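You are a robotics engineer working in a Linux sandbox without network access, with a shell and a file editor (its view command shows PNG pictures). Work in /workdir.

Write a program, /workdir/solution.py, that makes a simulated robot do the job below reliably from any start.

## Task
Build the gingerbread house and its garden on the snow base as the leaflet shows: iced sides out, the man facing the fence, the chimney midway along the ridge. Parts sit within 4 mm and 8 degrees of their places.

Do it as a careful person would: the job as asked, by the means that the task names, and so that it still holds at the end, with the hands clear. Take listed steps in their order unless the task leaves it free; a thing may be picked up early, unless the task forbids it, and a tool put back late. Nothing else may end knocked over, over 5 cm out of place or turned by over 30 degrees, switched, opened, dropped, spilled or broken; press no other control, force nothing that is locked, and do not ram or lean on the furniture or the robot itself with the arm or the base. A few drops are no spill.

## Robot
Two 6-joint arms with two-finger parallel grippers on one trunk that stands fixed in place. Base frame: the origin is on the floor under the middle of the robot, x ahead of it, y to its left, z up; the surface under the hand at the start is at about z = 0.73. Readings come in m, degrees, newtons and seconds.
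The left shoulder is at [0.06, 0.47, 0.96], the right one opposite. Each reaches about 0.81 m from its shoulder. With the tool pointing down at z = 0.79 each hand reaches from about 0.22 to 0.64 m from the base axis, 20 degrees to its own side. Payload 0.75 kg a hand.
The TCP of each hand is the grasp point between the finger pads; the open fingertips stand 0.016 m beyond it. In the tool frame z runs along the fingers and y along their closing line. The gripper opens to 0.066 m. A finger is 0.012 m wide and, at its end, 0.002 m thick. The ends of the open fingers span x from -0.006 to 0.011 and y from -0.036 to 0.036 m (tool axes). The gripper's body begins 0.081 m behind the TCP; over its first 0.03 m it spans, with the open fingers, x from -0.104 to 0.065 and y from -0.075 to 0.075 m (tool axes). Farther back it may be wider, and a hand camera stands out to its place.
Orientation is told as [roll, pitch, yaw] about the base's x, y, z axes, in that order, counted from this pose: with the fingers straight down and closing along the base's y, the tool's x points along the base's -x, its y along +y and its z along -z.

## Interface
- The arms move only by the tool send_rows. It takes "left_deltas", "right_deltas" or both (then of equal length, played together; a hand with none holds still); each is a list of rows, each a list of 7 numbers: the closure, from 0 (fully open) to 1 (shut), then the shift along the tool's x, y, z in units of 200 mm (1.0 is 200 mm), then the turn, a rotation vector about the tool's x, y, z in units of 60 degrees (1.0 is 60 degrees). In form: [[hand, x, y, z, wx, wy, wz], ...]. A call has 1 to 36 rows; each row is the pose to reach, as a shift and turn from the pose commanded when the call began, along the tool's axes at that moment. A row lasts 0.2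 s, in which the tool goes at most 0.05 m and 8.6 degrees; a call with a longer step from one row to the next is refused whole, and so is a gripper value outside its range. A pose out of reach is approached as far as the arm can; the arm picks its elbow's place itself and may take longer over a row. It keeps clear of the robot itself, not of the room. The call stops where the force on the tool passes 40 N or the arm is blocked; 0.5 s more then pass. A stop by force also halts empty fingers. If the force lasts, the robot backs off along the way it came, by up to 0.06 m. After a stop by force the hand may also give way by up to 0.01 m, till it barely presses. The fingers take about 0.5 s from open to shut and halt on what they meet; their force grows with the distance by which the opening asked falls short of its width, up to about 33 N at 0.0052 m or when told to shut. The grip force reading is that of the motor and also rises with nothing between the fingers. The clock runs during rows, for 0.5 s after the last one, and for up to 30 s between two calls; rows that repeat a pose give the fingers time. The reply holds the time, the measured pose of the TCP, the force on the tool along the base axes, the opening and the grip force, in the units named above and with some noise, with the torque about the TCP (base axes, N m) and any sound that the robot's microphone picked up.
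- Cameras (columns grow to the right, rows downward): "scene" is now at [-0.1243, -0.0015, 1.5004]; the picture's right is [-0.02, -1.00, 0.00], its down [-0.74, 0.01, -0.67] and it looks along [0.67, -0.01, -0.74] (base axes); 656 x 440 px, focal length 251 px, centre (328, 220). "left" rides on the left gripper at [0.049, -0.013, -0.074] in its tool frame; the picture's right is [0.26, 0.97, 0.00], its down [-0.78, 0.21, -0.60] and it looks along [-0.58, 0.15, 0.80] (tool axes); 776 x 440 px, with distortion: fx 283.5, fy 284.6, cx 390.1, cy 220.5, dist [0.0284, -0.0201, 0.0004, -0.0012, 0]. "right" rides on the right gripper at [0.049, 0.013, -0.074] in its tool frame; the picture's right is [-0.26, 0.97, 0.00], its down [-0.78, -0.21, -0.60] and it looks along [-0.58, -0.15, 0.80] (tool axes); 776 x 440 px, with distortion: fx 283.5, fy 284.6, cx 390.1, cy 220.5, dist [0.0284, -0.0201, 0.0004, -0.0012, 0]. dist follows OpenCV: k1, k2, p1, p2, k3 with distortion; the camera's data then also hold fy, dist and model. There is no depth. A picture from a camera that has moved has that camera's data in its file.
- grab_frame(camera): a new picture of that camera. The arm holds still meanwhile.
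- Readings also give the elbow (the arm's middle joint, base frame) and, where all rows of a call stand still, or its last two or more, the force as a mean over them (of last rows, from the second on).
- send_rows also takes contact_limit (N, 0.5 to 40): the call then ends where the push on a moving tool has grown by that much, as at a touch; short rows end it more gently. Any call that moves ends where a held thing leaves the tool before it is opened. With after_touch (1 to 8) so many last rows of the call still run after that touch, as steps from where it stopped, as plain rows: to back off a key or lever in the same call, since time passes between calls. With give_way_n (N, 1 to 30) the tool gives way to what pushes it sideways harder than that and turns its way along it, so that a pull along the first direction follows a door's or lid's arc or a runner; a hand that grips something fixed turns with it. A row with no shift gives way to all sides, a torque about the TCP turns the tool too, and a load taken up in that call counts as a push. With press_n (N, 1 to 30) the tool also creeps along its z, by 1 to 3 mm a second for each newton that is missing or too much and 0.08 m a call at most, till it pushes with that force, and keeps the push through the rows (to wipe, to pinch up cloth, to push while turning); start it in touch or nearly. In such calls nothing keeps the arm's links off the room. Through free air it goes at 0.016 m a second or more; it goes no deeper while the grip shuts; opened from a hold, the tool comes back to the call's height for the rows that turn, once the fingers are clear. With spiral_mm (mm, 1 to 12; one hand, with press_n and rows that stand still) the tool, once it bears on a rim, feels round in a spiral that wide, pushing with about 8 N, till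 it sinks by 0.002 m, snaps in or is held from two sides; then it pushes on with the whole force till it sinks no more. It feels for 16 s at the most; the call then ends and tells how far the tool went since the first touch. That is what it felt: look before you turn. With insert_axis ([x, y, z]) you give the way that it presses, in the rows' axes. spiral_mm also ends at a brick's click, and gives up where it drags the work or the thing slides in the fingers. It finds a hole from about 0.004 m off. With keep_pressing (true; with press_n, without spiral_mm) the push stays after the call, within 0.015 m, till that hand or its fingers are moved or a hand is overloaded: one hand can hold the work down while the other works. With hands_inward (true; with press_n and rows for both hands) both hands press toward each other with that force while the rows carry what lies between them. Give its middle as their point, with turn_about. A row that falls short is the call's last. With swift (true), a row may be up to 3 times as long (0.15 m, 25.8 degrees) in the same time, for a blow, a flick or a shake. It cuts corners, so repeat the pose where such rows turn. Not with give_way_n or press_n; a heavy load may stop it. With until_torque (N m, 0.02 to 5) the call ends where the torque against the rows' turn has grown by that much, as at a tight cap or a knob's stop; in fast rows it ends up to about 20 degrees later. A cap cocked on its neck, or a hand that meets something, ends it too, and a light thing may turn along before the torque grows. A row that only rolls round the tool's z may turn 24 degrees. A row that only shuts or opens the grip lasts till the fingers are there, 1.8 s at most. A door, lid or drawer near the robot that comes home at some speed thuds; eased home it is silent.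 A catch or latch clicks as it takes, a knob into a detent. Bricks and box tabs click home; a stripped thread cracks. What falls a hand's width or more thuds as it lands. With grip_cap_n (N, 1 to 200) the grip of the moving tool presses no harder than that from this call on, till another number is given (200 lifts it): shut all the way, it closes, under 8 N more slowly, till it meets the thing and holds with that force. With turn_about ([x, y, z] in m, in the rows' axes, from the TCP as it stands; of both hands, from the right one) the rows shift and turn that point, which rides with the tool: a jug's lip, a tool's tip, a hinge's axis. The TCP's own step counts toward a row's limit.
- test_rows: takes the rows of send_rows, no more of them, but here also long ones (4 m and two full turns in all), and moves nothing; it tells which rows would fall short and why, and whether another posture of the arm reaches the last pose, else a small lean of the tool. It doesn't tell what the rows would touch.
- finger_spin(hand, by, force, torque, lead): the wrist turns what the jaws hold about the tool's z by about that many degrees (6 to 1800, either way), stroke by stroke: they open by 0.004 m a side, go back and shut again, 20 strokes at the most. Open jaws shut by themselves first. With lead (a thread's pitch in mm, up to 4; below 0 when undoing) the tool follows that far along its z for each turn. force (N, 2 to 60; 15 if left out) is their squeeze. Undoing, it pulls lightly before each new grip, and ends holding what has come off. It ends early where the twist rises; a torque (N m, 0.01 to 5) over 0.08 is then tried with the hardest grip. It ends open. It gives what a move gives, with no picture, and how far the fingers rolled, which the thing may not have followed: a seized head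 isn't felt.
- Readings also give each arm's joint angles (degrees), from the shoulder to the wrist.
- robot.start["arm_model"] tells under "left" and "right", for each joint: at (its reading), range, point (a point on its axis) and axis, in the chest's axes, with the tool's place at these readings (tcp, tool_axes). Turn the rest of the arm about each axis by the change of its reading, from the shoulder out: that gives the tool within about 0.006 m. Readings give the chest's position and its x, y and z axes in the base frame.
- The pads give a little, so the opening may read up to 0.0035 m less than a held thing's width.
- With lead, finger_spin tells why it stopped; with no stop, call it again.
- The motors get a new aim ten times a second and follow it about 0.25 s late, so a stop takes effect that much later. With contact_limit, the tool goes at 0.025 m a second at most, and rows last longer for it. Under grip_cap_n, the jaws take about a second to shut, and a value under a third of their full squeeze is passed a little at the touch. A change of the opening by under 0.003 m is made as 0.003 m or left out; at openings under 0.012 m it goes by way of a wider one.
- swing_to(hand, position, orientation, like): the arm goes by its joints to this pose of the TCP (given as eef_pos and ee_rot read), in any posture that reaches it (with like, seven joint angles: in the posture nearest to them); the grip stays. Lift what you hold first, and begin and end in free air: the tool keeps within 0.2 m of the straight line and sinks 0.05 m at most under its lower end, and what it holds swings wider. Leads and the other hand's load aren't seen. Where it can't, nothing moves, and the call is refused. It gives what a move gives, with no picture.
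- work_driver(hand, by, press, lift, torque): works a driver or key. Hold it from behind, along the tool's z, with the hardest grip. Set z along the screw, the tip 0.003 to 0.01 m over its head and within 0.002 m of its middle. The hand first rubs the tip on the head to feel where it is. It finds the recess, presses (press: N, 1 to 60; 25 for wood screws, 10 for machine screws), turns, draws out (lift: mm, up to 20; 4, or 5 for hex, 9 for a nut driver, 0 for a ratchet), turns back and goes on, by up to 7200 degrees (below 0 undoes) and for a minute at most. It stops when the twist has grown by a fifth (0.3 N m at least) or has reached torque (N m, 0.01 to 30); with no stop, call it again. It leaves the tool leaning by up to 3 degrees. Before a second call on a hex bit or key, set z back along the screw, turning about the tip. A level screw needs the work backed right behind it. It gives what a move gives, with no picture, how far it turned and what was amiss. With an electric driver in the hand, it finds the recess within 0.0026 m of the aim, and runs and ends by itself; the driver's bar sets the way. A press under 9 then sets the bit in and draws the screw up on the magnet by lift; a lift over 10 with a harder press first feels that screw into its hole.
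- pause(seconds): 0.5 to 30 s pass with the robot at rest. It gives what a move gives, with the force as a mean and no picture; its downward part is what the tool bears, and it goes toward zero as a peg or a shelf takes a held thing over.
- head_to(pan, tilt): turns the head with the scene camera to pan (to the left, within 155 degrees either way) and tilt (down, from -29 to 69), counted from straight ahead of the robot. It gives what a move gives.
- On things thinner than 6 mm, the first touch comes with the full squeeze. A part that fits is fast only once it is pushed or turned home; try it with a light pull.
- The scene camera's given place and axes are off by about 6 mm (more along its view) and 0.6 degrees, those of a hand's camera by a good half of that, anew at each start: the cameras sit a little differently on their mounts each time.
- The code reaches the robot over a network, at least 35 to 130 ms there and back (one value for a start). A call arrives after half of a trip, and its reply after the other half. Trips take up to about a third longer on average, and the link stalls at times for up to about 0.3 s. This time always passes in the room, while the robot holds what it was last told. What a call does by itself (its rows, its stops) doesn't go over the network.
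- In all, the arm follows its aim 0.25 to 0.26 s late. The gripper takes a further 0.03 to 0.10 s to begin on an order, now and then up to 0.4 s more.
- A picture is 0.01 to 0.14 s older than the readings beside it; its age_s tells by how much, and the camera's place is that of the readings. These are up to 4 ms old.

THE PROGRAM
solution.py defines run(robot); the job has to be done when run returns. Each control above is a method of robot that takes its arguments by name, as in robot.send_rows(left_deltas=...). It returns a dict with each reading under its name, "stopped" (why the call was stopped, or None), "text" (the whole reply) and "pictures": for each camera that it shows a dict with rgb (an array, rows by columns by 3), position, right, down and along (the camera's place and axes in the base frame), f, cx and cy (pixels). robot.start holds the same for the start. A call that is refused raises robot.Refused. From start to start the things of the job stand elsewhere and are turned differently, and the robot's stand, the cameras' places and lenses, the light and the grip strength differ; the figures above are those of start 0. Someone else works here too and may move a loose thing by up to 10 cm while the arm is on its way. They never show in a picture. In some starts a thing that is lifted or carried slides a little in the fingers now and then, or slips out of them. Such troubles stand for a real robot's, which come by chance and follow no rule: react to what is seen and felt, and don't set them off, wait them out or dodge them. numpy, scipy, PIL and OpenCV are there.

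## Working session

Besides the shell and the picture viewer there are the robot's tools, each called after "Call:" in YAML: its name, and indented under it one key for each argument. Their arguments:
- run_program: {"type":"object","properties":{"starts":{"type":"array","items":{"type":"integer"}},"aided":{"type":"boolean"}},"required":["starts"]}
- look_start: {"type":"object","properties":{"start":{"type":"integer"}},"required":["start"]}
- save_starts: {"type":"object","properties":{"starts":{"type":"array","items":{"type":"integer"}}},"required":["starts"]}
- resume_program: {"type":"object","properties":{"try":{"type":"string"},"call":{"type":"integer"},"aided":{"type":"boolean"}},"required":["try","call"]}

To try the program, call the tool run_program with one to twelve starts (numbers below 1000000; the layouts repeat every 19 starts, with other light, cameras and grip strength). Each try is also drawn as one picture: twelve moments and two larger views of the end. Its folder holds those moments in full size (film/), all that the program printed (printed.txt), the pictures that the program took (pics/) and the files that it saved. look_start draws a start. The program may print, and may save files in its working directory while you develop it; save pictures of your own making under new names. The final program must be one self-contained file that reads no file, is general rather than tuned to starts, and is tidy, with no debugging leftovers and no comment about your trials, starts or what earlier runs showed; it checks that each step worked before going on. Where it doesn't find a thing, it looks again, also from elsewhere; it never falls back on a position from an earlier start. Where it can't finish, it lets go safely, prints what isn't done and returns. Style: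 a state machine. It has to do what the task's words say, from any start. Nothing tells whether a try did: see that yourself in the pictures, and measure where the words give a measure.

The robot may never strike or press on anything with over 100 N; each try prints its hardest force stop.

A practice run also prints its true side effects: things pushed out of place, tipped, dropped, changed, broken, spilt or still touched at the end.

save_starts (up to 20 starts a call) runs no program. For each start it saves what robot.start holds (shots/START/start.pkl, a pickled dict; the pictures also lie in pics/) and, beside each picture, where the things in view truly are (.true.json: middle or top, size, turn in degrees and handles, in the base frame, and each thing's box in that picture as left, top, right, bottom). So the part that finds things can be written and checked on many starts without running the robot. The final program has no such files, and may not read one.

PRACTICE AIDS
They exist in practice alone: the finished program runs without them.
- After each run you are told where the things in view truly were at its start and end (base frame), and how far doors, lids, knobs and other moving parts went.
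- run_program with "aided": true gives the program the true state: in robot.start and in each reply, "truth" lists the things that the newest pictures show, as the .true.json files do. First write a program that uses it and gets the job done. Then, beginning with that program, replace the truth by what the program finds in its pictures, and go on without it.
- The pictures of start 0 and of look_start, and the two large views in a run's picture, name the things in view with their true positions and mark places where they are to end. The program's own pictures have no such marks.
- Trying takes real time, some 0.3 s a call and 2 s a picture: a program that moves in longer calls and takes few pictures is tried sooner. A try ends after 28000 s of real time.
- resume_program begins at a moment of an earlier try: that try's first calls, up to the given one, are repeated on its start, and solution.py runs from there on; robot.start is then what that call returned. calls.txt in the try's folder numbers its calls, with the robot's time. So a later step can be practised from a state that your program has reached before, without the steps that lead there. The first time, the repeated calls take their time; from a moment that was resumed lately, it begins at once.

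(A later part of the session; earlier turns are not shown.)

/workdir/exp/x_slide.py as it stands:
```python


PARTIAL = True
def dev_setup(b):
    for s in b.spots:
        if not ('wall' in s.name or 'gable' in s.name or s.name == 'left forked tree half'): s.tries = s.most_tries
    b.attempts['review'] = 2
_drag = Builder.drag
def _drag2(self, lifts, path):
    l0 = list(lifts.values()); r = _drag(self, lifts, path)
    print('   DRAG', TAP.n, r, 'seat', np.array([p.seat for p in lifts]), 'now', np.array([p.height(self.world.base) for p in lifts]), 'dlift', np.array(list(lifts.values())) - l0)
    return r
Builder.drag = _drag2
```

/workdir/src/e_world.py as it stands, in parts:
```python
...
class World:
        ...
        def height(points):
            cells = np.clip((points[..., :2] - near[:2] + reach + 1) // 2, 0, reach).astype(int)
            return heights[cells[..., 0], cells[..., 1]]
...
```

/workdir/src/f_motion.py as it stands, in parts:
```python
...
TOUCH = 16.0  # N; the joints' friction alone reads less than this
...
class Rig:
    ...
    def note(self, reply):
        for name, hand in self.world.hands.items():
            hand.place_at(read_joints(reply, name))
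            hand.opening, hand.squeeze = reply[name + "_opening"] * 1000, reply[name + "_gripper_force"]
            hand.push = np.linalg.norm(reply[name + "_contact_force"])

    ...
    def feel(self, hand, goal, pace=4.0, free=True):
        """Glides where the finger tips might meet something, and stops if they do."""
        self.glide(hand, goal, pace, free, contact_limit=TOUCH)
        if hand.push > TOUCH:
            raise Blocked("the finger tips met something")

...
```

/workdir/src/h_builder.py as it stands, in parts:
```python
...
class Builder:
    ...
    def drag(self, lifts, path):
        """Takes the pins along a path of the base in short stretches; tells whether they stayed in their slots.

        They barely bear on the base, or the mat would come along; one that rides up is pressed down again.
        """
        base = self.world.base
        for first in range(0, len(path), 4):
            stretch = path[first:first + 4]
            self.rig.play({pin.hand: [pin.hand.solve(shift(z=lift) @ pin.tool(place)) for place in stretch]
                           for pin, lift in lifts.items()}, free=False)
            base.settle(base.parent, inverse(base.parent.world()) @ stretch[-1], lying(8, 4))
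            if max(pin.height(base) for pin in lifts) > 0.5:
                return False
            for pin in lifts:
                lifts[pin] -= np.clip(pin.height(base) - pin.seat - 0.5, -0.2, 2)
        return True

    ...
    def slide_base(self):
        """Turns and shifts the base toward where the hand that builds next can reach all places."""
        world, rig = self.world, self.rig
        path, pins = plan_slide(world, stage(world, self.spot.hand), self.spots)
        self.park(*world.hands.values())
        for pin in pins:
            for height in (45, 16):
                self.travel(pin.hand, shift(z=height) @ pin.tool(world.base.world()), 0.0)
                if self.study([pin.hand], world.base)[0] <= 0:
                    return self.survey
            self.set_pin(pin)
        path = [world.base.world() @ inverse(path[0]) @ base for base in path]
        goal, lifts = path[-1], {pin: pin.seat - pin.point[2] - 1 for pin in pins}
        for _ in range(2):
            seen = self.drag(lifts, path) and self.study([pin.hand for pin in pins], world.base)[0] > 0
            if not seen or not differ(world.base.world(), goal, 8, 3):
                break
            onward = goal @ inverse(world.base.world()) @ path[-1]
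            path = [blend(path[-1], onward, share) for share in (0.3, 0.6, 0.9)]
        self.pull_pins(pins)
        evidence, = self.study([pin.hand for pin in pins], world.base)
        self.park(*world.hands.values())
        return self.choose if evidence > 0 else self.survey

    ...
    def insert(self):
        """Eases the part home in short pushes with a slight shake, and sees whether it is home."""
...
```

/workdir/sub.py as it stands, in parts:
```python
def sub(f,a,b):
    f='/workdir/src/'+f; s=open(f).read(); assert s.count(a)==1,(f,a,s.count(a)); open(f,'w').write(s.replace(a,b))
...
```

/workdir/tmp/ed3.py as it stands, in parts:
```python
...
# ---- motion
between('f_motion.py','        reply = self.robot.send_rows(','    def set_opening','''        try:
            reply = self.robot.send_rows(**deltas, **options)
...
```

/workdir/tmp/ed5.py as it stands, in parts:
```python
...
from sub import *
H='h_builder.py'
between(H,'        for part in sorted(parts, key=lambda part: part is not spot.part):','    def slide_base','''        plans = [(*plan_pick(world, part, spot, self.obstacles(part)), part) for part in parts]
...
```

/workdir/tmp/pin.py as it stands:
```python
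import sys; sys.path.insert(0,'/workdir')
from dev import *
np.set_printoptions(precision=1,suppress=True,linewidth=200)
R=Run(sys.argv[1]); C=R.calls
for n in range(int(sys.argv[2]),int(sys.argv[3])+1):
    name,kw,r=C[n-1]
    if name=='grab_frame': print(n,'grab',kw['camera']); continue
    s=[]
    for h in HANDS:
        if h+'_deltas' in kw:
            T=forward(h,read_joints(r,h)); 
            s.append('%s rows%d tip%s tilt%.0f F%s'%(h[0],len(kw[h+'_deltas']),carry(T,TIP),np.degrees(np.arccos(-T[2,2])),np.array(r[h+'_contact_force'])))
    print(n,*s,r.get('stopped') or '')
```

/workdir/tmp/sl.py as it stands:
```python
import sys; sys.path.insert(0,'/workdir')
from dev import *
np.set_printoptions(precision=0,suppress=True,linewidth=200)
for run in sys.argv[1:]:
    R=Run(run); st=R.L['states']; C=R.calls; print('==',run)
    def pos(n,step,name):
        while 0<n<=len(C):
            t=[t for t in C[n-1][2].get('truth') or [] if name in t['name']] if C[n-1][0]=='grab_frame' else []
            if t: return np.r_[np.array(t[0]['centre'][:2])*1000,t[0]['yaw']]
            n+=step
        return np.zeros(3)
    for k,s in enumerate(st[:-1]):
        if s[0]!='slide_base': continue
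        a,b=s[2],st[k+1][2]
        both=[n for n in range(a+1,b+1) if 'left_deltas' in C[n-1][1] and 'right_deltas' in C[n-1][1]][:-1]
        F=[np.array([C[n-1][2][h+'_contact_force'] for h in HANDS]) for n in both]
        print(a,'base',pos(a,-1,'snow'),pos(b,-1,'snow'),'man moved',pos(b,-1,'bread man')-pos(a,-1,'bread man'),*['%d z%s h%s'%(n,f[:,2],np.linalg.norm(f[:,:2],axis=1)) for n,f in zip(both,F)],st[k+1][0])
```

Call:
run_program:
  starts: [136,137,139,144,146,151,134,138,141,142,147,149]
  aided: true

```text
start 136: the program ran to its end; ended at 505 s after 298 calls; force stops 0; side effects: none; picture: runs/050_start136/film.png
truly, at the start (base frame, m): snow base middle [0.546, 0.036, 0.746], turned 90.0 degrees; gingerbread side wall middle [0.409, 0.327, 0.776], turned -90.0 degrees; gingerbread side wall middle [0.461, 0.327, 0.776], turned -90.0 degrees; gingerbread front gable middle [0.669, 0.326, 0.797], turned -90.0 degrees; gingerbread back gable middle [0.617, 0.326, 0.797], turned -90.0 degrees; gingerbread roof panel middle [0.513, 0.327, 0.784], turned -90.0 degrees; gingerbread roof panel middle [0.565, 0.327, 0.784], turned -90.0 degrees; gingerbread chimney middle [0.617, -0.334, 0.773], turned -90.0 degrees; forked tree half middle [0.482, -0.243, 0.771], turned -90.0 degrees; pointed tree half middle [0.547, -0.243, 0.774], turned -90.0 degrees; forked tree half middle [0.482, -0.333, 0.771], turned -90.0 degrees; pointed tree half middle [0.547, -0.333, 0.774], turned -90.0 degrees; gingerbread fence middle [0.417, -0.239, 0.76], turned -90.0 degrees; gingerbread fence middle [0.417, -0.337, 0.76], turned -90.0 degrees; gingerbread man middle [0.612, -0.231, 0.771], turned -90.0 degrees; red lollipop middle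 [0.679, -0.324, 0.772], turned -90.0 degrees
truly, at the end (base frame, m): snow base middle [0.45, 0.006, 0.746], turned -39.0 degrees; gingerbread side wall middle [0.507, 0.005, 0.782], turned 50.0 degrees; gingerbread side wall middle [0.437, 0.061, 0.782], turned -130.0 degrees; gingerbread front gable middle [0.446, 0.003, 0.813], turned -39.0 degrees; gingerbread back gable middle [0.498, 0.064, 0.814], turned 141.0 degrees; gingerbread roof panel middle [0.514, 0.328, 0.784], turned -90.0 degrees; gingerbread roof panel middle [0.566, 0.328, 0.784], turned -90.0 degrees; gingerbread chimney middle [0.617, -0.333, 0.773], turned -90.0 degrees; forked tree half middle [0.346, 0.039, 0.776], turned 141.0 degrees; pointed tree half middle [0.547, -0.242, 0.774], turned -90.0 degrees; forked tree half middle [0.482, -0.332, 0.771], turned -90.0 degrees; pointed tree half middle [0.547, -0.332, 0.774], turned -90.0 degrees; gingerbread fence middle [0.417, -0.238, 0.76], turned -90.0 degrees; gingerbread fence middle [0.417, -0.336, 0.76], turned -90.0 degrees; gingerbread man middle [0.612, -0.231, 0.771], turned -90.0 degrees; red lollipop middle [0.678, -0.157, 0.749], turned 110.0 degrees
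NOTES 297 not done: right lollipop; 297 not done: left lollipop
OFF [] calls 298 t 504.4 real 851 cpu 66

start 137: the program ran to its end; ended at 391 s after 239 calls; force stops 0; side effects: none; picture: runs/050_start137/film.png
truly, at the start (base frame, m): snow base middle [0.471, 0.028, 0.746], turned -131.0 degrees; gingerbread side wall middle [0.407, 0.335, 0.776], turned -90.0 degrees; gingerbread side wall middle [0.459, 0.335, 0.776], turned -90.0 degrees; gingerbread front gable middle [0.667, 0.335, 0.797], turned -90.0 degrees; gingerbread back gable middle [0.615, 0.335, 0.797], turned -90.0 degrees; gingerbread roof panel middle [0.511, 0.335, 0.784], turned -90.0 degrees; gingerbread roof panel middle [0.563, 0.335, 0.784], turned -90.0 degrees; gingerbread chimney middle [0.617, -0.325, 0.773], turned -90.0 degrees; forked tree half middle [0.482, -0.235, 0.771], turned -90.0 degrees; pointed tree half middle [0.547, -0.235, 0.774], turned -90.0 degrees; forked tree half middle [0.482, -0.325, 0.771], turned -90.0 degrees; pointed tree half middle [0.547, -0.325, 0.774], turned -90.0 degrees; gingerbread fence middle [0.417, -0.231, 0.76], turned -90.0 degrees; gingerbread fence middle [0.417, -0.329, 0.76], turned -90.0 degrees; gingerbread man middle [0.612, -0.223, 0.771], turned -90.0 degrees; red lollipop middle [0.679, -0.315, 0.772], turned -90.0 degrees
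truly, at the end (base frame, m): snow base middle [0.451, 0.009, 0.746], turned -37.0 degrees; gingerbread side wall middle [0.436, 0.064, 0.782], turned -127.0 degrees; gingerbread side wall middle [0.508, 0.01, 0.782], turned 53.0 degrees; gingerbread front gable middle [0.448, 0.005, 0.813], turned -36.0 degrees; gingerbread back gable middle [0.497, 0.068, 0.813], turned 143.0 degrees; gingerbread roof panel middle [0.511, 0.335, 0.784], turned -90.0 degrees; gingerbread roof panel middle [0.563, 0.335, 0.784], turned -90.0 degrees; gingerbread chimney middle [0.617, -0.325, 0.773], turned -90.0 degrees; forked tree half middle [0.346, 0.038, 0.776], turned -37.0 degrees; pointed tree half middle [0.547, -0.235, 0.774], turned -90.0 degrees; forked tree half middle [0.482, -0.325, 0.771], turned -90.0 degrees; pointed tree half middle [0.547, -0.325, 0.774], turned -90.0 degrees; gingerbread fence middle [0.417, -0.231, 0.76], turned -90.0 degrees; gingerbread fence middle [0.417, -0.329, 0.76], turned -90.0 degrees; gingerbread man middle [0.612, -0.223, 0.771], turned -90.0 degrees; red lollipop middle [0.679, -0.315, 0.772], turned -90.0 degrees
NOTES 238 not done: right lollipop; 238 not done: left lollipop
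OFF [] calls 239 t 390.6 real 650 cpu 46

start 139: the program ran to its end; ended at 495 s after 279 calls; force stops 0; side effects: none; picture: runs/050_start139/film.png
truly, at the start (base frame, m): snow base middle [0.371, 0.117, 0.746], turned -88.0 degrees; gingerbread side wall middle [0.357, 0.335, 0.776], turned -90.0 degrees; gingerbread side wall middle [0.409, 0.335, 0.776], turned -90.0 degrees; gingerbread front gable middle [0.617, 0.335, 0.797], turned -90.0 degrees; gingerbread back gable middle [0.565, 0.335, 0.797], turned -90.0 degrees; gingerbread roof panel middle [0.461, 0.335, 0.784], turned -90.0 degrees; gingerbread roof panel middle [0.513, 0.335, 0.784], turned -90.0 degrees; gingerbread chimney middle [0.567, -0.325, 0.773], turned -90.0 degrees; forked tree half middle [0.432, -0.235, 0.771], turned -90.0 degrees; pointed tree half middle [0.497, -0.235, 0.774], turned -90.0 degrees; forked tree half middle [0.432, -0.325, 0.771], turned -90.0 degrees; pointed tree half middle [0.497, -0.325, 0.774], turned -90.0 degrees; gingerbread fence middle [0.367, -0.231, 0.76], turned -90.0 degrees; gingerbread fence middle [0.367, -0.329, 0.76], turned -90.0 degrees; gingerbread man middle [0.562, -0.223, 0.771], turned -90.0 degrees; red lollipop middle [0.629, -0.315, 0.772], turned -90.0 degrees
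truly, at the end (base frame, m): snow base middle [0.433, -0.004, 0.746], turned -37.0 degrees; gingerbread side wall middle [0.418, 0.05, 0.782], turned -126.0 degrees; gingerbread side wall middle [0.49, -0.003, 0.782], turned 54.0 degrees; gingerbread front gable middle [0.43, -0.01, 0.813], turned -36.0 degrees; gingerbread back gable middle [0.478, 0.056, 0.813], turned 144.0 degrees; gingerbread roof panel middle [0.516, 0.308, 0.784], turned -91.0 degrees; gingerbread roof panel middle [0.569, 0.307, 0.784], turned -91.0 degrees; gingerbread chimney middle [0.607, -0.354, 0.773], turned -91.0 degrees; forked tree half middle [0.328, 0.025, 0.776], turned 143.0 degrees; pointed tree half middle [0.539, -0.263, 0.774], turned -91.0 degrees; forked tree half middle [0.473, -0.352, 0.771], turned -91.0 degrees; pointed tree half middle [0.538, -0.353, 0.774], turned -91.0 degrees; gingerbread fence middle [0.409, -0.256, 0.76], turned -91.0 degrees; gingerbread fence middle [0.408, -0.354, 0.76], turned -91.0 degrees; gingerbread man middle [0.604, -0.252, 0.771], turned -91.0 degrees; red lollipop middle [0.67, -0.345, 0.772], turned -91.0 degrees
NOTES 92 pres wall; 229 surv forke; 278 not done: right lollipop; 278 not done: left lollipop
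OFF [] calls 279 t 495.1 real 785 cpu 73

start 144: the program ran to its end; ended at 438 s after 281 calls; force stops 0; side effects: none; picture: runs/050_start144/film.png
truly, at the start (base frame, m): snow base middle [0.449, 0.089, 0.746], turned -38.0 degrees; gingerbread side wall middle [0.357, 0.335, 0.776], turned -90.0 degrees; gingerbread side wall middle [0.409, 0.335, 0.776], turned -90.0 degrees; gingerbread front gable middle [0.617, 0.335, 0.797], turned -90.0 degrees; gingerbread back gable middle [0.565, 0.335, 0.797], turned -90.0 degrees; gingerbread roof panel middle [0.461, 0.335, 0.784], turned -90.0 degrees; gingerbread roof panel middle [0.513, 0.335, 0.784], turned -90.0 degrees; gingerbread chimney middle [0.567, -0.325, 0.773], turned -90.0 degrees; forked tree half middle [0.432, -0.235, 0.771], turned -90.0 degrees; pointed tree half middle [0.497, -0.235, 0.774], turned -90.0 degrees; forked tree half middle [0.432, -0.325, 0.771], turned -90.0 degrees; pointed tree half middle [0.497, -0.325, 0.774], turned -90.0 degrees; gingerbread fence middle [0.367, -0.231, 0.76], turned -90.0 degrees; gingerbread fence middle [0.367, -0.329, 0.76], turned -90.0 degrees; gingerbread man middle [0.562, -0.223, 0.771], turned -90.0 degrees; red lollipop middle [0.597, -0.216, 0.754], turned 4.0 degrees
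truly, at the end (base frame, m): snow base middle [0.432, 0.003, 0.746], turned -39.0 degrees; gingerbread side wall middle [0.489, 0.002, 0.782], turned 52.0 degrees; gingerbread side wall middle [0.419, 0.058, 0.782], turned -128.0 degrees; gingerbread front gable middle [0.43, -0.001, 0.813], turned -38.0 degrees; gingerbread back gable middle [0.48, 0.062, 0.813], turned 141.0 degrees; gingerbread roof panel middle [0.461, 0.335, 0.784], turned -90.0 degrees; gingerbread roof panel middle [0.513, 0.335, 0.784], turned -90.0 degrees; gingerbread chimney middle [0.567, -0.325, 0.773], turned -90.0 degrees; forked tree half middle [0.432, -0.235, 0.771], turned -90.0 degrees; pointed tree half middle [0.497, -0.235, 0.774], turned -90.0 degrees; forked tree half middle [0.328, 0.036, 0.776], turned 141.0 degrees; pointed tree half middle [0.497, -0.325, 0.774], turned -90.0 degrees; gingerbread fence middle [0.367, -0.231, 0.76], turned -90.0 degrees; gingerbread fence middle [0.367, -0.329, 0.76], turned -90.0 degrees; gingerbread man middle [0.562, -0.223, 0.771], turned -90.0 degrees; red lollipop middle [0.644, -0.148, 0.741], turned -108.0 degrees
NOTES 280 not done: right lollipop; 280 not done: left lollipop
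OFF [] calls 281 t 438.3 real 745 cpu 57

start 146: the program ran to its end; ended at 463 s after 289 calls; force stops 0; side effects: none; picture: runs/050_start146/film.png
truly, at the start (base frame, m): snow base middle [0.366, -0.037, 0.746], turned 178.0 degrees; gingerbread side wall middle [0.307, 0.335, 0.776], turned -90.0 degrees; gingerbread side wall middle [0.359, 0.335, 0.776], turned -90.0 degrees; gingerbread front gable middle [0.567, 0.335, 0.797], turned -90.0 degrees; gingerbread back gable middle [0.515, 0.335, 0.797], turned -90.0 degrees; gingerbread roof panel middle [0.411, 0.335, 0.784], turned -90.0 degrees; gingerbread roof panel middle [0.463, 0.335, 0.784], turned -90.0 degrees; gingerbread chimney middle [0.517, -0.325, 0.773], turned -90.0 degrees; forked tree half middle [0.382, -0.235, 0.771], turned -90.0 degrees; pointed tree half middle [0.447, -0.235, 0.774], turned -90.0 degrees; forked tree half middle [0.382, -0.325, 0.771], turned -90.0 degrees; pointed tree half middle [0.447, -0.325, 0.774], turned -90.0 degrees; gingerbread fence middle [0.317, -0.231, 0.76], turned -90.0 degrees; gingerbread fence middle [0.317, -0.329, 0.76], turned -90.0 degrees; gingerbread man middle [0.512, -0.223, 0.771], turned -90.0 degrees; red lollipop middle [0.594, -0.324, 0.772], turned 41.0 degrees
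truly, at the end (base frame, m): snow base middle [0.433, -0.003, 0.746], turned -40.0 degrees; gingerbread side wall middle [0.491, -0.004, 0.782], turned 51.0 degrees; gingerbread side wall middle [0.421, 0.053, 0.782], turned -129.0 degrees; gingerbread front gable middle [0.431, -0.007, 0.813], turned -39.0 degrees; gingerbread back gable middle [0.482, 0.055, 0.813], turned 141.0 degrees; gingerbread roof panel middle [0.411, 0.335, 0.784], turned -90.0 degrees; gingerbread roof panel middle [0.463, 0.335, 0.784], turned -90.0 degrees; gingerbread chimney middle [0.517, -0.325, 0.773], turned -90.0 degrees; forked tree half middle [0.329, 0.031, 0.776], turned 141.0 degrees; pointed tree half middle [0.447, -0.235, 0.774], turned -90.0 degrees; forked tree half middle [0.382, -0.325, 0.771], turned -90.0 degrees; pointed tree half middle [0.447, -0.325, 0.774], turned -90.0 degrees; gingerbread fence middle [0.317, -0.231, 0.76], turned -90.0 degrees; gingerbread fence middle [0.317, -0.329, 0.76], turned -90.0 degrees; gingerbread man middle [0.512, -0.223, 0.771], turned -90.0 degrees; red lollipop middle [0.594, -0.324, 0.772], turned 41.0 degrees
NOTES 46 surv None; 288 not done: right lollipop; 288 not done: left lollipop
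OFF [] calls 289 t 463.3 real 747 cpu 55

start 151: the program ran to its end; ended at 387 s after 240 calls; force stops 0; side effects: none; picture: runs/050_start151/film.png
truly, at the start (base frame, m): snow base middle [0.451, 0.016, 0.746], turned -172.0 degrees; gingerbread side wall middle [0.357, 0.335, 0.776], turned -90.0 degrees; gingerbread side wall middle [0.409, 0.335, 0.776], turned -90.0 degrees; gingerbread front gable middle [0.617, 0.335, 0.797], turned -90.0 degrees; gingerbread back gable middle [0.565, 0.335, 0.797], turned -90.0 degrees; gingerbread roof panel middle [0.461, 0.335, 0.784], turned -90.0 degrees; gingerbread roof panel middle [0.513, 0.335, 0.784], turned -90.0 degrees; gingerbread chimney middle [0.567, -0.325, 0.773], turned -90.0 degrees; forked tree half middle [0.432, -0.235, 0.771], turned -90.0 degrees; pointed tree half middle [0.497, -0.235, 0.774], turned -90.0 degrees; forked tree half middle [0.432, -0.325, 0.771], turned -90.0 degrees; pointed tree half middle [0.497, -0.325, 0.774], turned -90.0 degrees; gingerbread fence middle [0.367, -0.231, 0.76], turned -90.0 degrees; gingerbread fence middle [0.367, -0.329, 0.76], turned -90.0 degrees; gingerbread man middle [0.562, -0.223, 0.771], turned -90.0 degrees; red lollipop middle [0.629, -0.315, 0.772], turned -90.0 degrees
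truly, at the end (base frame, m): snow base middle [0.434, 0.0, 0.746], turned -41.0 degrees; gingerbread side wall middle [0.492, -0.003, 0.782], turned 49.0 degrees; gingerbread side wall middle [0.423, 0.056, 0.782], turned -131.0 degrees; gingerbread front gable middle [0.432, -0.003, 0.813], turned -41.0 degrees; gingerbread back gable middle [0.484, 0.057, 0.813], turned 139.0 degrees; gingerbread roof panel middle [0.461, 0.336, 0.784], turned -90.0 degrees; gingerbread roof panel middle [0.513, 0.336, 0.784], turned -90.0 degrees; gingerbread chimney middle [0.567, -0.324, 0.773], turned -90.0 degrees; forked tree half middle [0.331, 0.037, 0.776], turned 139.0 degrees; pointed tree half middle [0.497, -0.234, 0.774], turned -90.0 degrees; forked tree half middle [0.432, -0.324, 0.771], turned -90.0 degrees; pointed tree half middle [0.497, -0.324, 0.774], turned -90.0 degrees; gingerbread fence middle [0.367, -0.23, 0.76], turned -90.0 degrees; gingerbread fence middle [0.367, -0.328, 0.76], turned -90.0 degrees; gingerbread man middle [0.562, -0.222, 0.771], turned -90.0 degrees; red lollipop middle [0.63, -0.314, 0.772], turned -90.0 degrees
NOTES 239 not done: right lollipop; 239 not done: left lollipop
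OFF [] calls 240 t 386.8 real 639 cpu 48

start 134: the program ran to its end; ended at 419 s after 252 calls; force stops 0; side effects: none; picture: runs/050_start134/film.png
truly, at the start (base frame, m): snow base middle [0.52, 0.006, 0.746], turned -64.0 degrees; gingerbread side wall middle [0.407, 0.335, 0.776], turned -90.0 degrees; gingerbread side wall middle [0.459, 0.335, 0.776], turned -90.0 degrees; gingerbread front gable middle [0.667, 0.335, 0.797], turned -90.0 degrees; gingerbread back gable middle [0.615, 0.335, 0.797], turned -90.0 degrees; gingerbread roof panel middle [0.511, 0.335, 0.784], turned -90.0 degrees; gingerbread roof panel middle [0.563, 0.335, 0.784], turned -90.0 degrees; gingerbread chimney middle [0.617, -0.325, 0.773], turned -90.0 degrees; forked tree half middle [0.482, -0.235, 0.771], turned -90.0 degrees; pointed tree half middle [0.547, -0.235, 0.774], turned -90.0 degrees; forked tree half middle [0.482, -0.325, 0.771], turned -90.0 degrees; pointed tree half middle [0.547, -0.325, 0.774], turned -90.0 degrees; gingerbread fence middle [0.417, -0.231, 0.76], turned -90.0 degrees; gingerbread fence middle [0.417, -0.329, 0.76], turned -90.0 degrees; gingerbread man middle [0.612, -0.223, 0.771], turned -90.0 degrees; red lollipop middle [0.689, -0.209, 0.741], turned 91.0 degrees
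truly, at the end (base frame, m): snow base middle [0.448, -0.001, 0.746], turned -39.0 degrees; gingerbread side wall middle [0.506, -0.002, 0.782], turned 52.0 degrees; gingerbread side wall middle [0.436, 0.054, 0.782], turned -128.0 degrees; gingerbread front gable middle [0.446, -0.005, 0.813], turned -39.0 degrees; gingerbread back gable middle [0.495, 0.058, 0.813], turned 141.0 degrees; gingerbread roof panel middle [0.511, 0.335, 0.784], turned -90.0 degrees; gingerbread roof panel middle [0.563, 0.335, 0.784], turned -90.0 degrees; gingerbread chimney middle [0.617, -0.325, 0.773], turned -90.0 degrees; forked tree half middle [0.345, 0.032, 0.776], turned 141.0 degrees; pointed tree half middle [0.547, -0.235, 0.774], turned -90.0 degrees; forked tree half middle [0.482, -0.325, 0.771], turned -90.0 degrees; pointed tree half middle [0.547, -0.325, 0.774], turned -90.0 degrees; gingerbread fence middle [0.417, -0.231, 0.76], turned -90.0 degrees; gingerbread fence middle [0.417, -0.329, 0.76], turned -90.0 degrees; gingerbread man middle [0.612, -0.223, 0.771], turned -90.0 degrees; red lollipop middle [0.689, -0.209, 0.741], turned 91.0 degrees
NOTES 251 not done: right lollipop; 251 not done: left lollipop
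OFF [] calls 252 t 419.2 real 664 cpu 49

start 138: the program ran to its end; ended at 405 s after 244 calls; force stops 0; side effects: none; picture: runs/050_start138/film.png
truly, at the start (base frame, m): snow base middle [0.412, -0.055, 0.746], turned 6.0 degrees; gingerbread side wall middle [0.357, 0.335, 0.776], turned -90.0 degrees; gingerbread side wall middle [0.409, 0.335, 0.776], turned -90.0 degrees; gingerbread front gable middle [0.617, 0.335, 0.797], turned -90.0 degrees; gingerbread back gable middle [0.565, 0.335, 0.797], turned -90.0 degrees; gingerbread roof panel middle [0.461, 0.335, 0.784], turned -90.0 degrees; gingerbread roof panel middle [0.513, 0.335, 0.784], turned -90.0 degrees; gingerbread chimney middle [0.567, -0.325, 0.773], turned -90.0 degrees; forked tree half middle [0.432, -0.235, 0.771], turned -90.0 degrees; pointed tree half middle [0.497, -0.235, 0.774], turned -90.0 degrees; forked tree half middle [0.432, -0.325, 0.771], turned -90.0 degrees; pointed tree half middle [0.497, -0.325, 0.774], turned -90.0 degrees; gingerbread fence middle [0.367, -0.231, 0.76], turned -90.0 degrees; gingerbread fence middle [0.367, -0.329, 0.76], turned -90.0 degrees; gingerbread man middle [0.562, -0.223, 0.771], turned -90.0 degrees; red lollipop middle [0.629, -0.315, 0.772], turned -90.0 degrees
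truly, at the end (base frame, m): snow base middle [0.425, -0.001, 0.746], turned -41.0 degrees; gingerbread side wall middle [0.482, -0.003, 0.782], turned 49.0 degrees; gingerbread side wall middle [0.414, 0.055, 0.782], turned -131.0 degrees; gingerbread front gable middle [0.422, -0.004, 0.813], turned -41.0 degrees; gingerbread back gable middle [0.474, 0.056, 0.813], turned 139.0 degrees; gingerbread roof panel middle [0.461, 0.335, 0.784], turned -90.0 degrees; gingerbread roof panel middle [0.513, 0.335, 0.784], turned -90.0 degrees; gingerbread chimney middle [0.567, -0.325, 0.773], turned -90.0 degrees; forked tree half middle [0.432, -0.235, 0.771], turned -90.0 degrees; pointed tree half middle [0.497, -0.235, 0.774], turned -90.0 degrees; forked tree half middle [0.322, 0.036, 0.776], turned -41.0 degrees; pointed tree half middle [0.497, -0.325, 0.774], turned -90.0 degrees; gingerbread fence middle [0.367, -0.231, 0.76], turned -90.0 degrees; gingerbread fence middle [0.367, -0.329, 0.76], turned -90.0 degrees; gingerbread man middle [0.562, -0.223, 0.771], turned -90.0 degrees; red lollipop middle [0.629, -0.315, 0.772], turned -90.0 degrees
NOTES 243 not done: right lollipop; 243 not done: left lollipop
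OFF [] calls 244 t 404.6 real 685 cpu 54

start 141: the program ran to its end; ended at 489 s after 311 calls; force stops 0; side effects: none; picture: runs/050_start141/film.png
truly, at the start (base frame, m): snow base middle [0.489, 0.014, 0.746], turned -22.0 degrees; gingerbread side wall middle [0.357, 0.335, 0.776], turned -90.0 degrees; gingerbread side wall middle [0.409, 0.335, 0.776], turned -90.0 degrees; gingerbread front gable middle [0.617, 0.335, 0.797], turned -90.0 degrees; gingerbread back gable middle [0.565, 0.335, 0.797], turned -90.0 degrees; gingerbread roof panel middle [0.461, 0.335, 0.784], turned -90.0 degrees; gingerbread roof panel middle [0.513, 0.335, 0.784], turned -90.0 degrees; gingerbread chimney middle [0.567, -0.325, 0.773], turned -90.0 degrees; forked tree half middle [0.432, -0.235, 0.771], turned -90.0 degrees; pointed tree half middle [0.497, -0.235, 0.774], turned -90.0 degrees; forked tree half middle [0.432, -0.325, 0.771], turned -90.0 degrees; pointed tree half middle [0.497, -0.325, 0.774], turned -90.0 degrees; gingerbread fence middle [0.367, -0.231, 0.76], turned -90.0 degrees; gingerbread fence middle [0.367, -0.329, 0.76], turned -90.0 degrees; gingerbread man middle [0.562, -0.223, 0.771], turned -90.0 degrees; red lollipop middle [0.629, -0.315, 0.772], turned -90.0 degrees
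truly, at the end (base frame, m): snow base middle [0.432, 0.002, 0.746], turned -38.0 degrees; gingerbread side wall middle [0.489, 0.002, 0.782], turned 53.0 degrees; gingerbread side wall middle [0.418, 0.057, 0.782], turned -127.0 degrees; gingerbread front gable middle [0.429, -0.003, 0.813], turned -38.0 degrees; gingerbread back gable middle [0.478, 0.061, 0.813], turned 142.0 degrees; gingerbread roof panel middle [0.461, 0.335, 0.784], turned -90.0 degrees; gingerbread roof panel middle [0.513, 0.335, 0.784], turned -90.0 degrees; gingerbread chimney middle [0.567, -0.325, 0.773], turned -90.0 degrees; forked tree half middle [0.327, 0.034, 0.776], turned 142.0 degrees; pointed tree half middle [0.497, -0.235, 0.774], turned -90.0 degrees; forked tree half middle [0.432, -0.325, 0.771], turned -90.0 degrees; pointed tree half middle [0.497, -0.325, 0.774], turned -90.0 degrees; gingerbread fence middle [0.367, -0.231, 0.76], turned -90.0 degrees; gingerbread fence middle [0.367, -0.329, 0.76], turned -90.0 degrees; gingerbread man middle [0.562, -0.223, 0.771], turned -90.0 degrees; red lollipop middle [0.629, -0.315, 0.772], turned -90.0 degrees
NOTES 39 the finger tips miss the slot; 310 not done: right lollipop; 310 not done: left lollipop
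OFF [] calls 311 t 488.5 real 794 cpu 62

start 142: the program ran to its end; ended at 578 s after 342 calls; force stops 0; side effects: none; picture: runs/050_start142/film.png
truly, at the start (base frame, m): snow base middle [0.5, 0.067, 0.746], turned 6.0 degrees; gingerbread side wall middle [0.357, 0.335, 0.776], turned -90.0 degrees; gingerbread side wall middle [0.409, 0.335, 0.776], turned -90.0 degrees; gingerbread front gable middle [0.617, 0.335, 0.797], turned -90.0 degrees; gingerbread back gable middle [0.565, 0.335, 0.797], turned -90.0 degrees; gingerbread roof panel middle [0.461, 0.335, 0.784], turned -90.0 degrees; gingerbread roof panel middle [0.513, 0.335, 0.784], turned -90.0 degrees; gingerbread chimney middle [0.567, -0.325, 0.773], turned -90.0 degrees; forked tree half middle [0.432, -0.235, 0.771], turned -90.0 degrees; pointed tree half middle [0.497, -0.235, 0.774], turned -90.0 degrees; forked tree half middle [0.432, -0.325, 0.771], turned -90.0 degrees; pointed tree half middle [0.497, -0.325, 0.774], turned -90.0 degrees; gingerbread fence middle [0.367, -0.231, 0.76], turned -90.0 degrees; gingerbread fence middle [0.367, -0.329, 0.76], turned -90.0 degrees; gingerbread man middle [0.562, -0.223, 0.771], turned -90.0 degrees; red lollipop middle [0.649, -0.316, 0.759], turned 101.0 degrees
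truly, at the end (base frame, m): snow base middle [0.433, 0.0, 0.746], turned -39.0 degrees; gingerbread side wall middle [0.42, 0.055, 0.782], turned -128.0 degrees; gingerbread side wall middle [0.49, -0.001, 0.782], turned 52.0 degrees; gingerbread front gable middle [0.431, -0.004, 0.813], turned -39.0 degrees; gingerbread back gable middle [0.48, 0.058, 0.813], turned 141.0 degrees; gingerbread roof panel middle [0.461, 0.334, 0.784], turned -90.0 degrees; gingerbread roof panel middle [0.513, 0.334, 0.784], turned -90.0 degrees; gingerbread chimney middle [0.567, -0.326, 0.773], turned -90.0 degrees; forked tree half middle [0.432, -0.236, 0.771], turned -90.0 degrees; pointed tree half middle [0.497, -0.236, 0.774], turned -90.0 degrees; forked tree half middle [0.329, 0.034, 0.776], turned -39.0 degrees; pointed tree half middle [0.497, -0.326, 0.774], turned -90.0 degrees; gingerbread fence middle [0.367, -0.232, 0.76], turned -90.0 degrees; gingerbread fence middle [0.367, -0.33, 0.76], turned -90.0 degrees; gingerbread man middle [0.562, -0.224, 0.771], turned -90.0 degrees; red lollipop middle [0.649, -0.316, 0.759], turned 101.0 degrees
NOTES 54 the finger tips miss the slot; 96 surv None; 341 not done: right lollipop; 341 not done: left lollipop
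OFF [] calls 342 t 577.5 real 938 cpu 70

start 147: the program ran to its end; ended at 506 s after 315 calls; force stops 0; side effects: none; picture: runs/050_start147/film.png
truly, at the start (base frame, m): snow base middle [0.464, 0.005, 0.746], turned 27.0 degrees; gingerbread side wall middle [0.357, 0.335, 0.776], turned -90.0 degrees; gingerbread side wall middle [0.409, 0.335, 0.776], turned -90.0 degrees; gingerbread front gable middle [0.617, 0.335, 0.797], turned -90.0 degrees; gingerbread back gable middle [0.565, 0.335, 0.797], turned -90.0 degrees; gingerbread roof panel middle [0.461, 0.335, 0.784], turned -90.0 degrees; gingerbread roof panel middle [0.513, 0.335, 0.784], turned -90.0 degrees; gingerbread chimney middle [0.567, -0.325, 0.773], turned -90.0 degrees; forked tree half middle [0.432, -0.235, 0.771], turned -90.0 degrees; pointed tree half middle [0.497, -0.235, 0.774], turned -90.0 degrees; forked tree half middle [0.432, -0.325, 0.771], turned -90.0 degrees; pointed tree half middle [0.497, -0.325, 0.774], turned -90.0 degrees; gingerbread fence middle [0.367, -0.231, 0.76], turned -90.0 degrees; gingerbread fence middle [0.367, -0.329, 0.76], turned -90.0 degrees; gingerbread man middle [0.562, -0.223, 0.771], turned -90.0 degrees; red lollipop middle [0.613, -0.341, 0.752], turned 71.0 degrees
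truly, at the end (base frame, m): snow base middle [0.429, -0.001, 0.746], turned -41.0 degrees; gingerbread side wall middle [0.418, 0.055, 0.782], turned -131.0 degrees; gingerbread side wall middle [0.486, -0.004, 0.782], turned 49.0 degrees; gingerbread front gable middle [0.427, -0.005, 0.813], turned -41.0 degrees; gingerbread back gable middle [0.479, 0.056, 0.813], turned 140.0 degrees; gingerbread roof panel middle [0.462, 0.335, 0.784], turned -90.0 degrees; gingerbread roof panel middle [0.514, 0.335, 0.784], turned -90.0 degrees; gingerbread chimney middle [0.568, -0.325, 0.773], turned -90.0 degrees; forked tree half middle [0.326, 0.035, 0.776], turned -40.0 degrees; pointed tree half middle [0.498, -0.235, 0.774], turned -90.0 degrees; forked tree half middle [0.433, -0.325, 0.771], turned -90.0 degrees; pointed tree half middle [0.498, -0.325, 0.774], turned -90.0 degrees; gingerbread fence middle [0.368, -0.231, 0.76], turned -90.0 degrees; gingerbread fence middle [0.368, -0.329, 0.76], turned -90.0 degrees; gingerbread man middle [0.563, -0.223, 0.771], turned -90.0 degrees; red lollipop middle [0.63, -0.25, 0.772], turned -90.0 degrees
NOTES 69 surv None; 314 not done: right lollipop; 314 not done: left lollipop
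OFF [] calls 315 t 505.4 real 831 cpu 63

start 149: the program ran to its end; ended at 369 s after 229 calls; force stops 0; side effects: none; picture: runs/050_start149/film.png
truly, at the start (base frame, m): snow base middle [0.419, 0.002, 0.746], turned -128.0 degrees; gingerbread side wall middle [0.356, 0.334, 0.776], turned -90.0 degrees; gingerbread side wall middle [0.408, 0.334, 0.776], turned -90.0 degrees; gingerbread front gable middle [0.616, 0.335, 0.797], turned -90.0 degrees; gingerbread back gable middle [0.564, 0.335, 0.797], turned -90.0 degrees; gingerbread roof panel middle [0.46, 0.334, 0.784], turned -90.0 degrees; gingerbread roof panel middle [0.512, 0.335, 0.784], turned -90.0 degrees; gingerbread chimney middle [0.569, -0.325, 0.773], turned -90.0 degrees; forked tree half middle [0.433, -0.236, 0.771], turned -90.0 degrees; pointed tree half middle [0.498, -0.236, 0.774], turned -90.0 degrees; forked tree half middle [0.434, -0.326, 0.771], turned -90.0 degrees; pointed tree half middle [0.499, -0.326, 0.774], turned -90.0 degrees; gingerbread fence middle [0.368, -0.232, 0.76], turned -90.0 degrees; gingerbread fence middle [0.369, -0.33, 0.76], turned -90.0 degrees; gingerbread man middle [0.563, -0.223, 0.771], turned -90.0 degrees; red lollipop middle [0.649, -0.311, 0.759], turned 86.0 degrees
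truly, at the end (base frame, m): snow base middle [0.429, -0.002, 0.746], turned -39.0 degrees; gingerbread side wall middle [0.416, 0.053, 0.782], turned -129.0 degrees; gingerbread side wall middle [0.486, -0.004, 0.782], turned 51.0 degrees; gingerbread front gable middle [0.426, -0.007, 0.813], turned -39.0 degrees; gingerbread back gable middle [0.476, 0.055, 0.813], turned 141.0 degrees; gingerbread roof panel middle [0.46, 0.334, 0.784], turned -90.0 degrees; gingerbread roof panel middle [0.512, 0.334, 0.784], turned -90.0 degrees; gingerbread chimney middle [0.569, -0.326, 0.773], turned -90.0 degrees; forked tree half middle [0.325, 0.031, 0.776], turned -39.0 degrees; pointed tree half middle [0.499, -0.236, 0.774], turned -90.0 degrees; forked tree half middle [0.434, -0.326, 0.771], turned -90.0 degrees; pointed tree half middle [0.499, -0.326, 0.774], turned -90.0 degrees; gingerbread fence middle [0.369, -0.232, 0.76], turned -90.0 degrees; gingerbread fence middle [0.369, -0.33, 0.76], turned -90.0 degrees; gingerbread man middle [0.564, -0.224, 0.771], turned -90.0 degrees; red lollipop middle [0.643, 0.031, 0.749], turned -117.0 degrees
NOTES 228 not done: right lollipop; 228 not done: left lollipop
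OFF [] calls 229 t 368.7 real 615 cpu 49
```

```bash
cd /workdir; for s in 136 137 139 144 146 151 134 138 141 142 147 149; do echo "== $s: $(grep -c DRAG runs/050_start$s/trace.txt) drags, $(grep -c 'DRAG.*False' runs/050_start$s/trace.txt) out"; grep "DRAG.*False" runs/050_start$s/trace.txt; done; grep DRAG runs/050_start139/trace.txt; python3 tmp/sl.py 050_start139 | cut -c1-400; python3 tmp/pin.py 050_start139 20 40
```

```text
== 136: 8 drags, 0 out
== 137: 4 drags, 0 out
== 139: 3 drags, 0 out
== 144: 5 drags, 0 out
== 146: 5 drags, 0 out
== 151: 4 drags, 0 out
== 134: 4 drags, 0 out
== 138: 4 drags, 0 out
== 141: 5 drags, 0 out
== 142: 5 drags, 1 out
   DRAG 87 False seat [-6.1 -2.1] now [-3.5  2.5] dlift [-0.8 -2. ]
== 147: 7 drags, 0 out
== 149: 3 drags, 0 out
   DRAG 32 True seat [-7.9 -5.1] now [-8.4 -5. ] dlift [0.4 0.4]
   DRAG 216 True seat [-5.6 -4.6] now [-5.5 -2.1] dlift [ 0.4 -7.7]
   DRAG 219 True seat [-5.6 -4.6] now [-4.1 -3.4] dlift [-1.1 -0.7]
== 050_start139
18 base [371. 117. -88.] [421. 109. -91.] man moved [ 18. -12.  -3.] 31 z[14.  8.] h[16. 11.] 32 z[10.  8.] h[13. 15.] choose
198 base [421. 109. -91.] [433.  -4. -37.] man moved [ 24. -17.   2.] 213 z[-1. -2.] h[5. 7.] 214 z[11. -1.] h[8. 4.] 215 z[ 8. 11.] h[13.  9.] 216 z[16. 14.] h[22. 11.] 219 z[11.  8.] h[12.  5.] choose
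20 grab left
21 l rows1 tip[327.5 216.4 765.4] tilt1 F[ 1.1 -1.   0.7] 
22 grab left
23 l rows3 tip[325.4 215.7 757.1] tilt1 F[ 0.3 -0.1  1.7] 
24 l rows5 tip[325.8 217.7 745.9] tilt2 F[0.4 0.9 3.8] 
25 r rows22 tip[333.1   7.8 789.3] tilt13 F[-2.8 -3.7  0.5] 
26 grab right
27 r rows1 tip[334.6  10.7 763.1] tilt14 F[-0.1  0.5  1.8] 
28 grab right
29 r rows3 tip[334.7   9.  754. ] tilt14 F[1.1 1.2 1.7] 
30 r rows6 tip[334.8   8.2 744.8] tilt14 F[-2.  -3.4  8.7] 
31 l rows4 tip[342.  211.3 745.3] tilt0 F[-13.7   7.3  14.5] r rows4 tip[348.5   1.5 744.7] tilt14 F[-7.8 -7.6  7.9] 
32 l rows4 tip[383.  213.2 745.3] tilt1 F[-10.7   7.3  10.4] r rows4 tip[377.6   3.3 744.8] tilt14 F[-10.3 -11.    7.6] 
33 grab left
34 grab right
35 l rows7 tip[382.5 214.7 779.8] tilt0 F[ 1.8 -1.9 -2. ] r rows7 tip[376.9   0.8 776.7] tilt13 F[ 0.5  1.4 -2.1] 
36 grab left
37 grab right
38 l rows19 tip[ 251.6  522.4 1038.2] tilt2 F[ 2.7 -0.7  1.4] 
39 r rows22 tip[ 245.9 -529.8 1039.1] tilt2 F[ 2.7 -0.4  0.6] 
40 l rows17 tip[407.3 326.2 861.1] tilt5 F[-2.2  0.9  1.8] 
```

```bash
cd /workdir; cat runs/050_start*/trace.txt | grep DRAG | sed 's/.*seat \[\(.*\)\] now.*/\1/' | uniq | tr '\n' '|'; echo; python3 tmp/pin.py 050_start141 19 39; python3 tmp/pin.py 050_start142 33 54 | grep -v grab; sed -n 1,12p runs/050_start141/trace.txt | cut -c1-200
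```

```text
-8.1 -5.3|-6.4 -5. |-7.1 -4.9|-6.9 -7.2|-6.1 -5.3|-4.8 -4.9|-8.6 -6.7|-3.5 -5.5|-5.1 -7.6|-6.5 -5.2|-7.9 -5.1|-5.6 -4.6|-5.9 -4.2|-7.1 -5.8|-3.9 -5.6|-6.1 -2.1|-6.6 -7.1|-6.3 -4.9|-5.8 -3.5|-7.3 -6. |-5.3 -5.1|-6.3 -4.5|-7.4 -5.2|-3.6 -5. |-4.5 -7.8|-6.5 -5.7|-8.2 -5.8|-6.4 -5.8|-7.8 -5.6|-5.5 -4.6|-5.4 -6.2|-5.9 -5.1|
19 l rows21 tip[374.8  24.4 790.6] tilt13 F[-2.6  3.7  0.9] 
20 grab left
21 l rows2 tip[384.6  50.7 762.1] tilt14 F[ 2.6 -4.1 -2.8] 
22 grab left
23 l rows5 tip[376.4  48.9 757.2] tilt14 F[ 2.7 -4.1 -2.2] 
24 l rows6 tip[376.1  48.8 754.8] tilt15 F[-6.6  8.4 19.5] 
25 l rows2 tip[375.4  49.7 760.3] tilt14 F[ 1.2 -0.3 -2.3] 
26 grab left
27 l rows2 tip[378.1  48.6 757.5] tilt15 F[0.3 1.3 1.1] 
28 l rows1 tip[377.   51.4 754.9] tilt15 F[ 0.8 -1.8  5.1] 
29 l rows5 tip[378.2  50.1 754.8] tilt15 F[-9.7 12.5 21.7] 
30 l rows2 tip[376.9  51.4 758.7] tilt14 F[ 1.3 -0.8 -3.1] 
31 grab left
32 l rows1 tip[377.2  51.5 755.5] tilt15 F[ 1.  -0.7  1.8] 
33 l rows5 tip[378.9  49.4 754.8] tilt15 F[-8.8 10.9 22.2] 
34 l rows2 tip[377.   51.5 759.2] tilt14 F[ 3.6 -4.2 -2.5] 
35 grab left
36 l rows2 tip[377.5  52.3 755.5] tilt15 F[-0.1 -0.9  1.8] 
37 l rows6 tip[380.1  49.4 754.7] tilt16 F[-9.8 12.6 20.9] 
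38 l rows2 tip[378.5  52.4 757.6] tilt15 F[ 0.5  0.1 -3.2] 
39 grab left
33 r rows2 tip[578.2 -19.1 759.2] tilt37 F[-3.9 -3.3  2.1] 
34 r rows1 tip[578.9 -17.6 760.4] tilt38 F[-3.8 -2.6  0.5] 
35 r rows5 tip[580.2 -15.2 755.9] tilt38 F[-5.8 -3.8  5. ] 
36 r rows3 tip[578.5 -17.7 764.6] tilt37 F[ 7.3  4.9 -2.5] 
38 r rows2 tip[577.2 -17.1 761.7] tilt37 F[-4.4 -3.3  0.6] 
39 r rows1 tip[577.8 -18.1 760.5] tilt37 F[-6.5 -3.7  2. ] 
40 r rows5 tip[580.9 -15.3 755.9] tilt38 F[-10.8  -8.3   9.1] 
41 r rows3 tip[580.1 -19.4 763.1] tilt37 F[ 5.8  4.8 -2.8] 
43 r rows1 tip[579.2 -17.2 762. ] tilt37 F[ 6.5  4.8 -2.6] 
44 r rows1 tip[577.2 -16.  761.3] tilt38 F[-6.3 -4.8  1.7] 
45 r rows1 tip[577.9 -16.1 760. ] tilt37 F[-6.1 -3.9  1.9] 
46 r rows1 tip[577.5 -18.4 758.6] tilt37 F[-2.6 -1.  -0.1] 
47 r rows5 tip[579.8 -15.5 755.7] tilt38 F[-9.4 -7.   7.7] 
48 r rows3 tip[578.5 -17.4 764.5] tilt37 F[ 8.2  4.7 -3.3] 
50 r rows2 tip[577.9 -16.7 760. ] tilt37 F[-2.5 -2.3  1.3] 
51 r rows1 tip[578.9 -18.4 759.8] tilt37 F[-6.6 -3.5  1.3] 
52 r rows5 tip[580.6 -16.  756.1] tilt38 F[-6.5 -4.6  7.1] 
53 r rows3 tip[579.4 -19.6 764.5] tilt37 F[ 8.   4.9 -4. ] 
SURVEY [None] call 0 t=0 real=0 cpu=1
      mat ok | #4s e26 q0.89 s48 z1.0 d25.8/0.4
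      plate rack ok | #4s e17 q0.97 s19 z1.4 d4.3/0.1
      garden rack ok | #4s e31 q0.97 s32 z1.6 d3.3/0.2
      block ok | #4s e7 q0.80 s8 z0.9 d5.8/0.9
      base ok | #4s e27 q0.81 s57 z1.1 d1.7/0.1
TAKE_BEARINGS [None] call 4 t=8 real=16 cpu=5
      plate rack ok | #6l e19 q0.63 s78 z0.9 d10.8/1.9
      base ok | #8l e59 q0.95 s179 z1.6 d3.2/0.3
      base ok | #10l e65 q0.97 s198 z0.4 d0.6/0.1
      garden rack ok | #13r e24 q0.73 s143 z3.4 d13.8/5.0
      base ok | #15r e58 q0.92 s213 z1.8 d3.5/0.4
```

```bash
cd /workdir; sed -n 13,45p runs/050_start141/trace.txt | cut -c1-200; python3 tmp/sl.py 050_start141 050_start142 | cut -c1-100
```

```text
      base ok | #17r e64 q0.96 s202 z0.8 d0.7/0.4
    base [487.7  11.3 755.8  -0.1   0.1 -22.3] [([0.489, 0.014, 0.746], -22.0)]
CHOOSE [None] call 18 t=42 real=48 cpu=7
SLIDE_BASE [left wall] call 18 t=42 real=48 cpu=7
      base ok | #20l e51 q0.98 s141 z1.3 d28.4/0.3
      base ok | #22l e12 q0.55 s129 z2.1 d7.3/0.4
      nudge #23 0 [0.8] [0.8]
      base ok | #26l e20 q0.60 s133 z2.4 d1.2/0.5
      nudge #28 0 [-0.6] [-0.6]
      base ok | #31l e19 q0.59 s121 z1.9 d0.9/0.3
      nudge #32 0 [-0.1] [-0.1]
      base ok | #35l e19 q0.57 s108 z0.9 d0.3/0.2
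      nudge #36 0 [-0.8] [-0.8]
      base ok | #39l e22 q0.67 s101 z1.6 d43.3/0.2
blocked: the finger tips miss the slot
BACK_OFF [left wall] call 39 t=70 real=91 cpu=12
CHOOSE [left wall] call 41 t=74 real=95 cpu=12
SLIDE_BASE [left wall] call 41 t=74 real=95 cpu=12
      base ok | #44l e50 q0.92 s101 z1.8 d2.7/0.1
      base ok | #46l e50 q0.93 s104 z2.2 d1.0/0.4
      nudge #47 0 [-0.5] [-0.5]
      base ok | #50r e56 q0.94 s142 z1.8 d2.8/0.7
      base ok | #52r e56 q0.92 s137 z1.1 d0.6/0.1
      nudge #53 0 [-0.2] [-0.2]
   DRAG 59 True seat [-5.9 -4.2] now [-4.1 -4.2] dlift [-7.1 -7.6]
      base NO | #60l e-32 q0.10 s40 z2.3 d10.3/7.9 | #61r e-31 q0.11 s114 z1.2 d9.6/0.5
      base ok | #63l e44 q0.86 s131 z2.5 d22.2/15.8 | #64r e49 q0.94 s136 z1.7 d22.2/15.8
    base [445.5  97.3 754.3   0.1  -0.6 -74.3] [([0.445, 0.099, 0.746], -74.0)]
CHOOSE [left wall] call 66 t=118 real=164 cpu=17
SLIDE_BASE [left wall] call 66 t=118 real=164 cpu=17
      base ok | #68l e33 q0.79 s77 z1.3 d0.3/0.5
      base ok | #70l e49 q0.90 s84 z0.9 d0.5/0.2
      nudge #71 0 [-0.2] [-0.2]
== 050_start141
18 base [489.  14. -22.] [505.  86. -22.] man moved [0. 0. 0.] back_off
41 base [505.  86. -22.] [445.  99. -74.] man moved [0. 0. 0.] 55 z[-3. -3.] h[7. 7.] 56 z[-1. -1.] 
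66 base [445.  99. -74.] [426. 110. -89.] man moved [0. 0. 0.] 79 z[ 0. -2.] h[6. 8.] 80 z[-0. -2.] 
245 base [426. 110. -89.] [432.   2. -38.] man moved [0. 0. 0.] 261 z[-0. -1.] h[4. 7.] 262 z[ 6. -1
== 050_start142
18 base [500.  67.   6.] [501.  66.   6.] man moved [0. 0. 0.] back_off
56 base [501.  66.   6.] [474.  89. -11.] man moved [0. 0. 0.] 86 z[-3. -3.] h[9. 4.] 87 z[-1.  1.] 
92 base [474.  89. -11.] [493.  39. -13.] man moved [0. 0. 0.] survey
115 base [503.  13. -14.] [435. 111. -88.] man moved [0. 0. 0.] 128 z[-2. -4.] h[ 7. 11.] 129 z[-3. 
280 base [435. 111. -88.] [433.   0. -39.] man moved [ 0. -1.  0.] 297 z[-1. -2.] h[4. 8.] 298 z[5. 
```

```bash
cd /workdir; cat > tmp/e.py <<'E'
import sys; sys.path.insert(0,'/workdir')
from sub import *
sub('h_builder.py','''                lifts[pin] -= np.clip(pin.height(base) - pin.seat - 0.5, -0.2, 2)
''','''                rise = max(pin.height(base) - pin.seat - 1, 0)
                lifts[pin] += np.clip((pin.hand.push[2] - 3) / 4 - rise / 2, -1.5, 2)
''')
sub('h_builder.py','pin.seat - pin.point[2] - 1 for','pin.seat - pin.point[2] for')
sub('h_builder.py','''range(0, len(path), 4):
            stretch = path[first:first + 4]''','''range(0, len(path), 3):
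            stretch = path[first:first + 3]''')
sub('f_motion.py','''hand.push = np.linalg.norm(reply[name + "_contact_force"])''','''hand.push = np.array(reply[name + "_contact_force"])''')
sub('f_motion.py','if hand.push > TOUCH:','if np.linalg.norm(hand.push) > TOUCH:')
E
python3 tmp/e.py; grep -n "push" src/e_world.py src/z_dev.py exp/dry.py | head; ./build.sh exp/x_slide.py
```

```text
src/e_world.py:73:        self.view, self.calibrations, self.squeeze, self.push = None, 0, 0.0, 0.0
```

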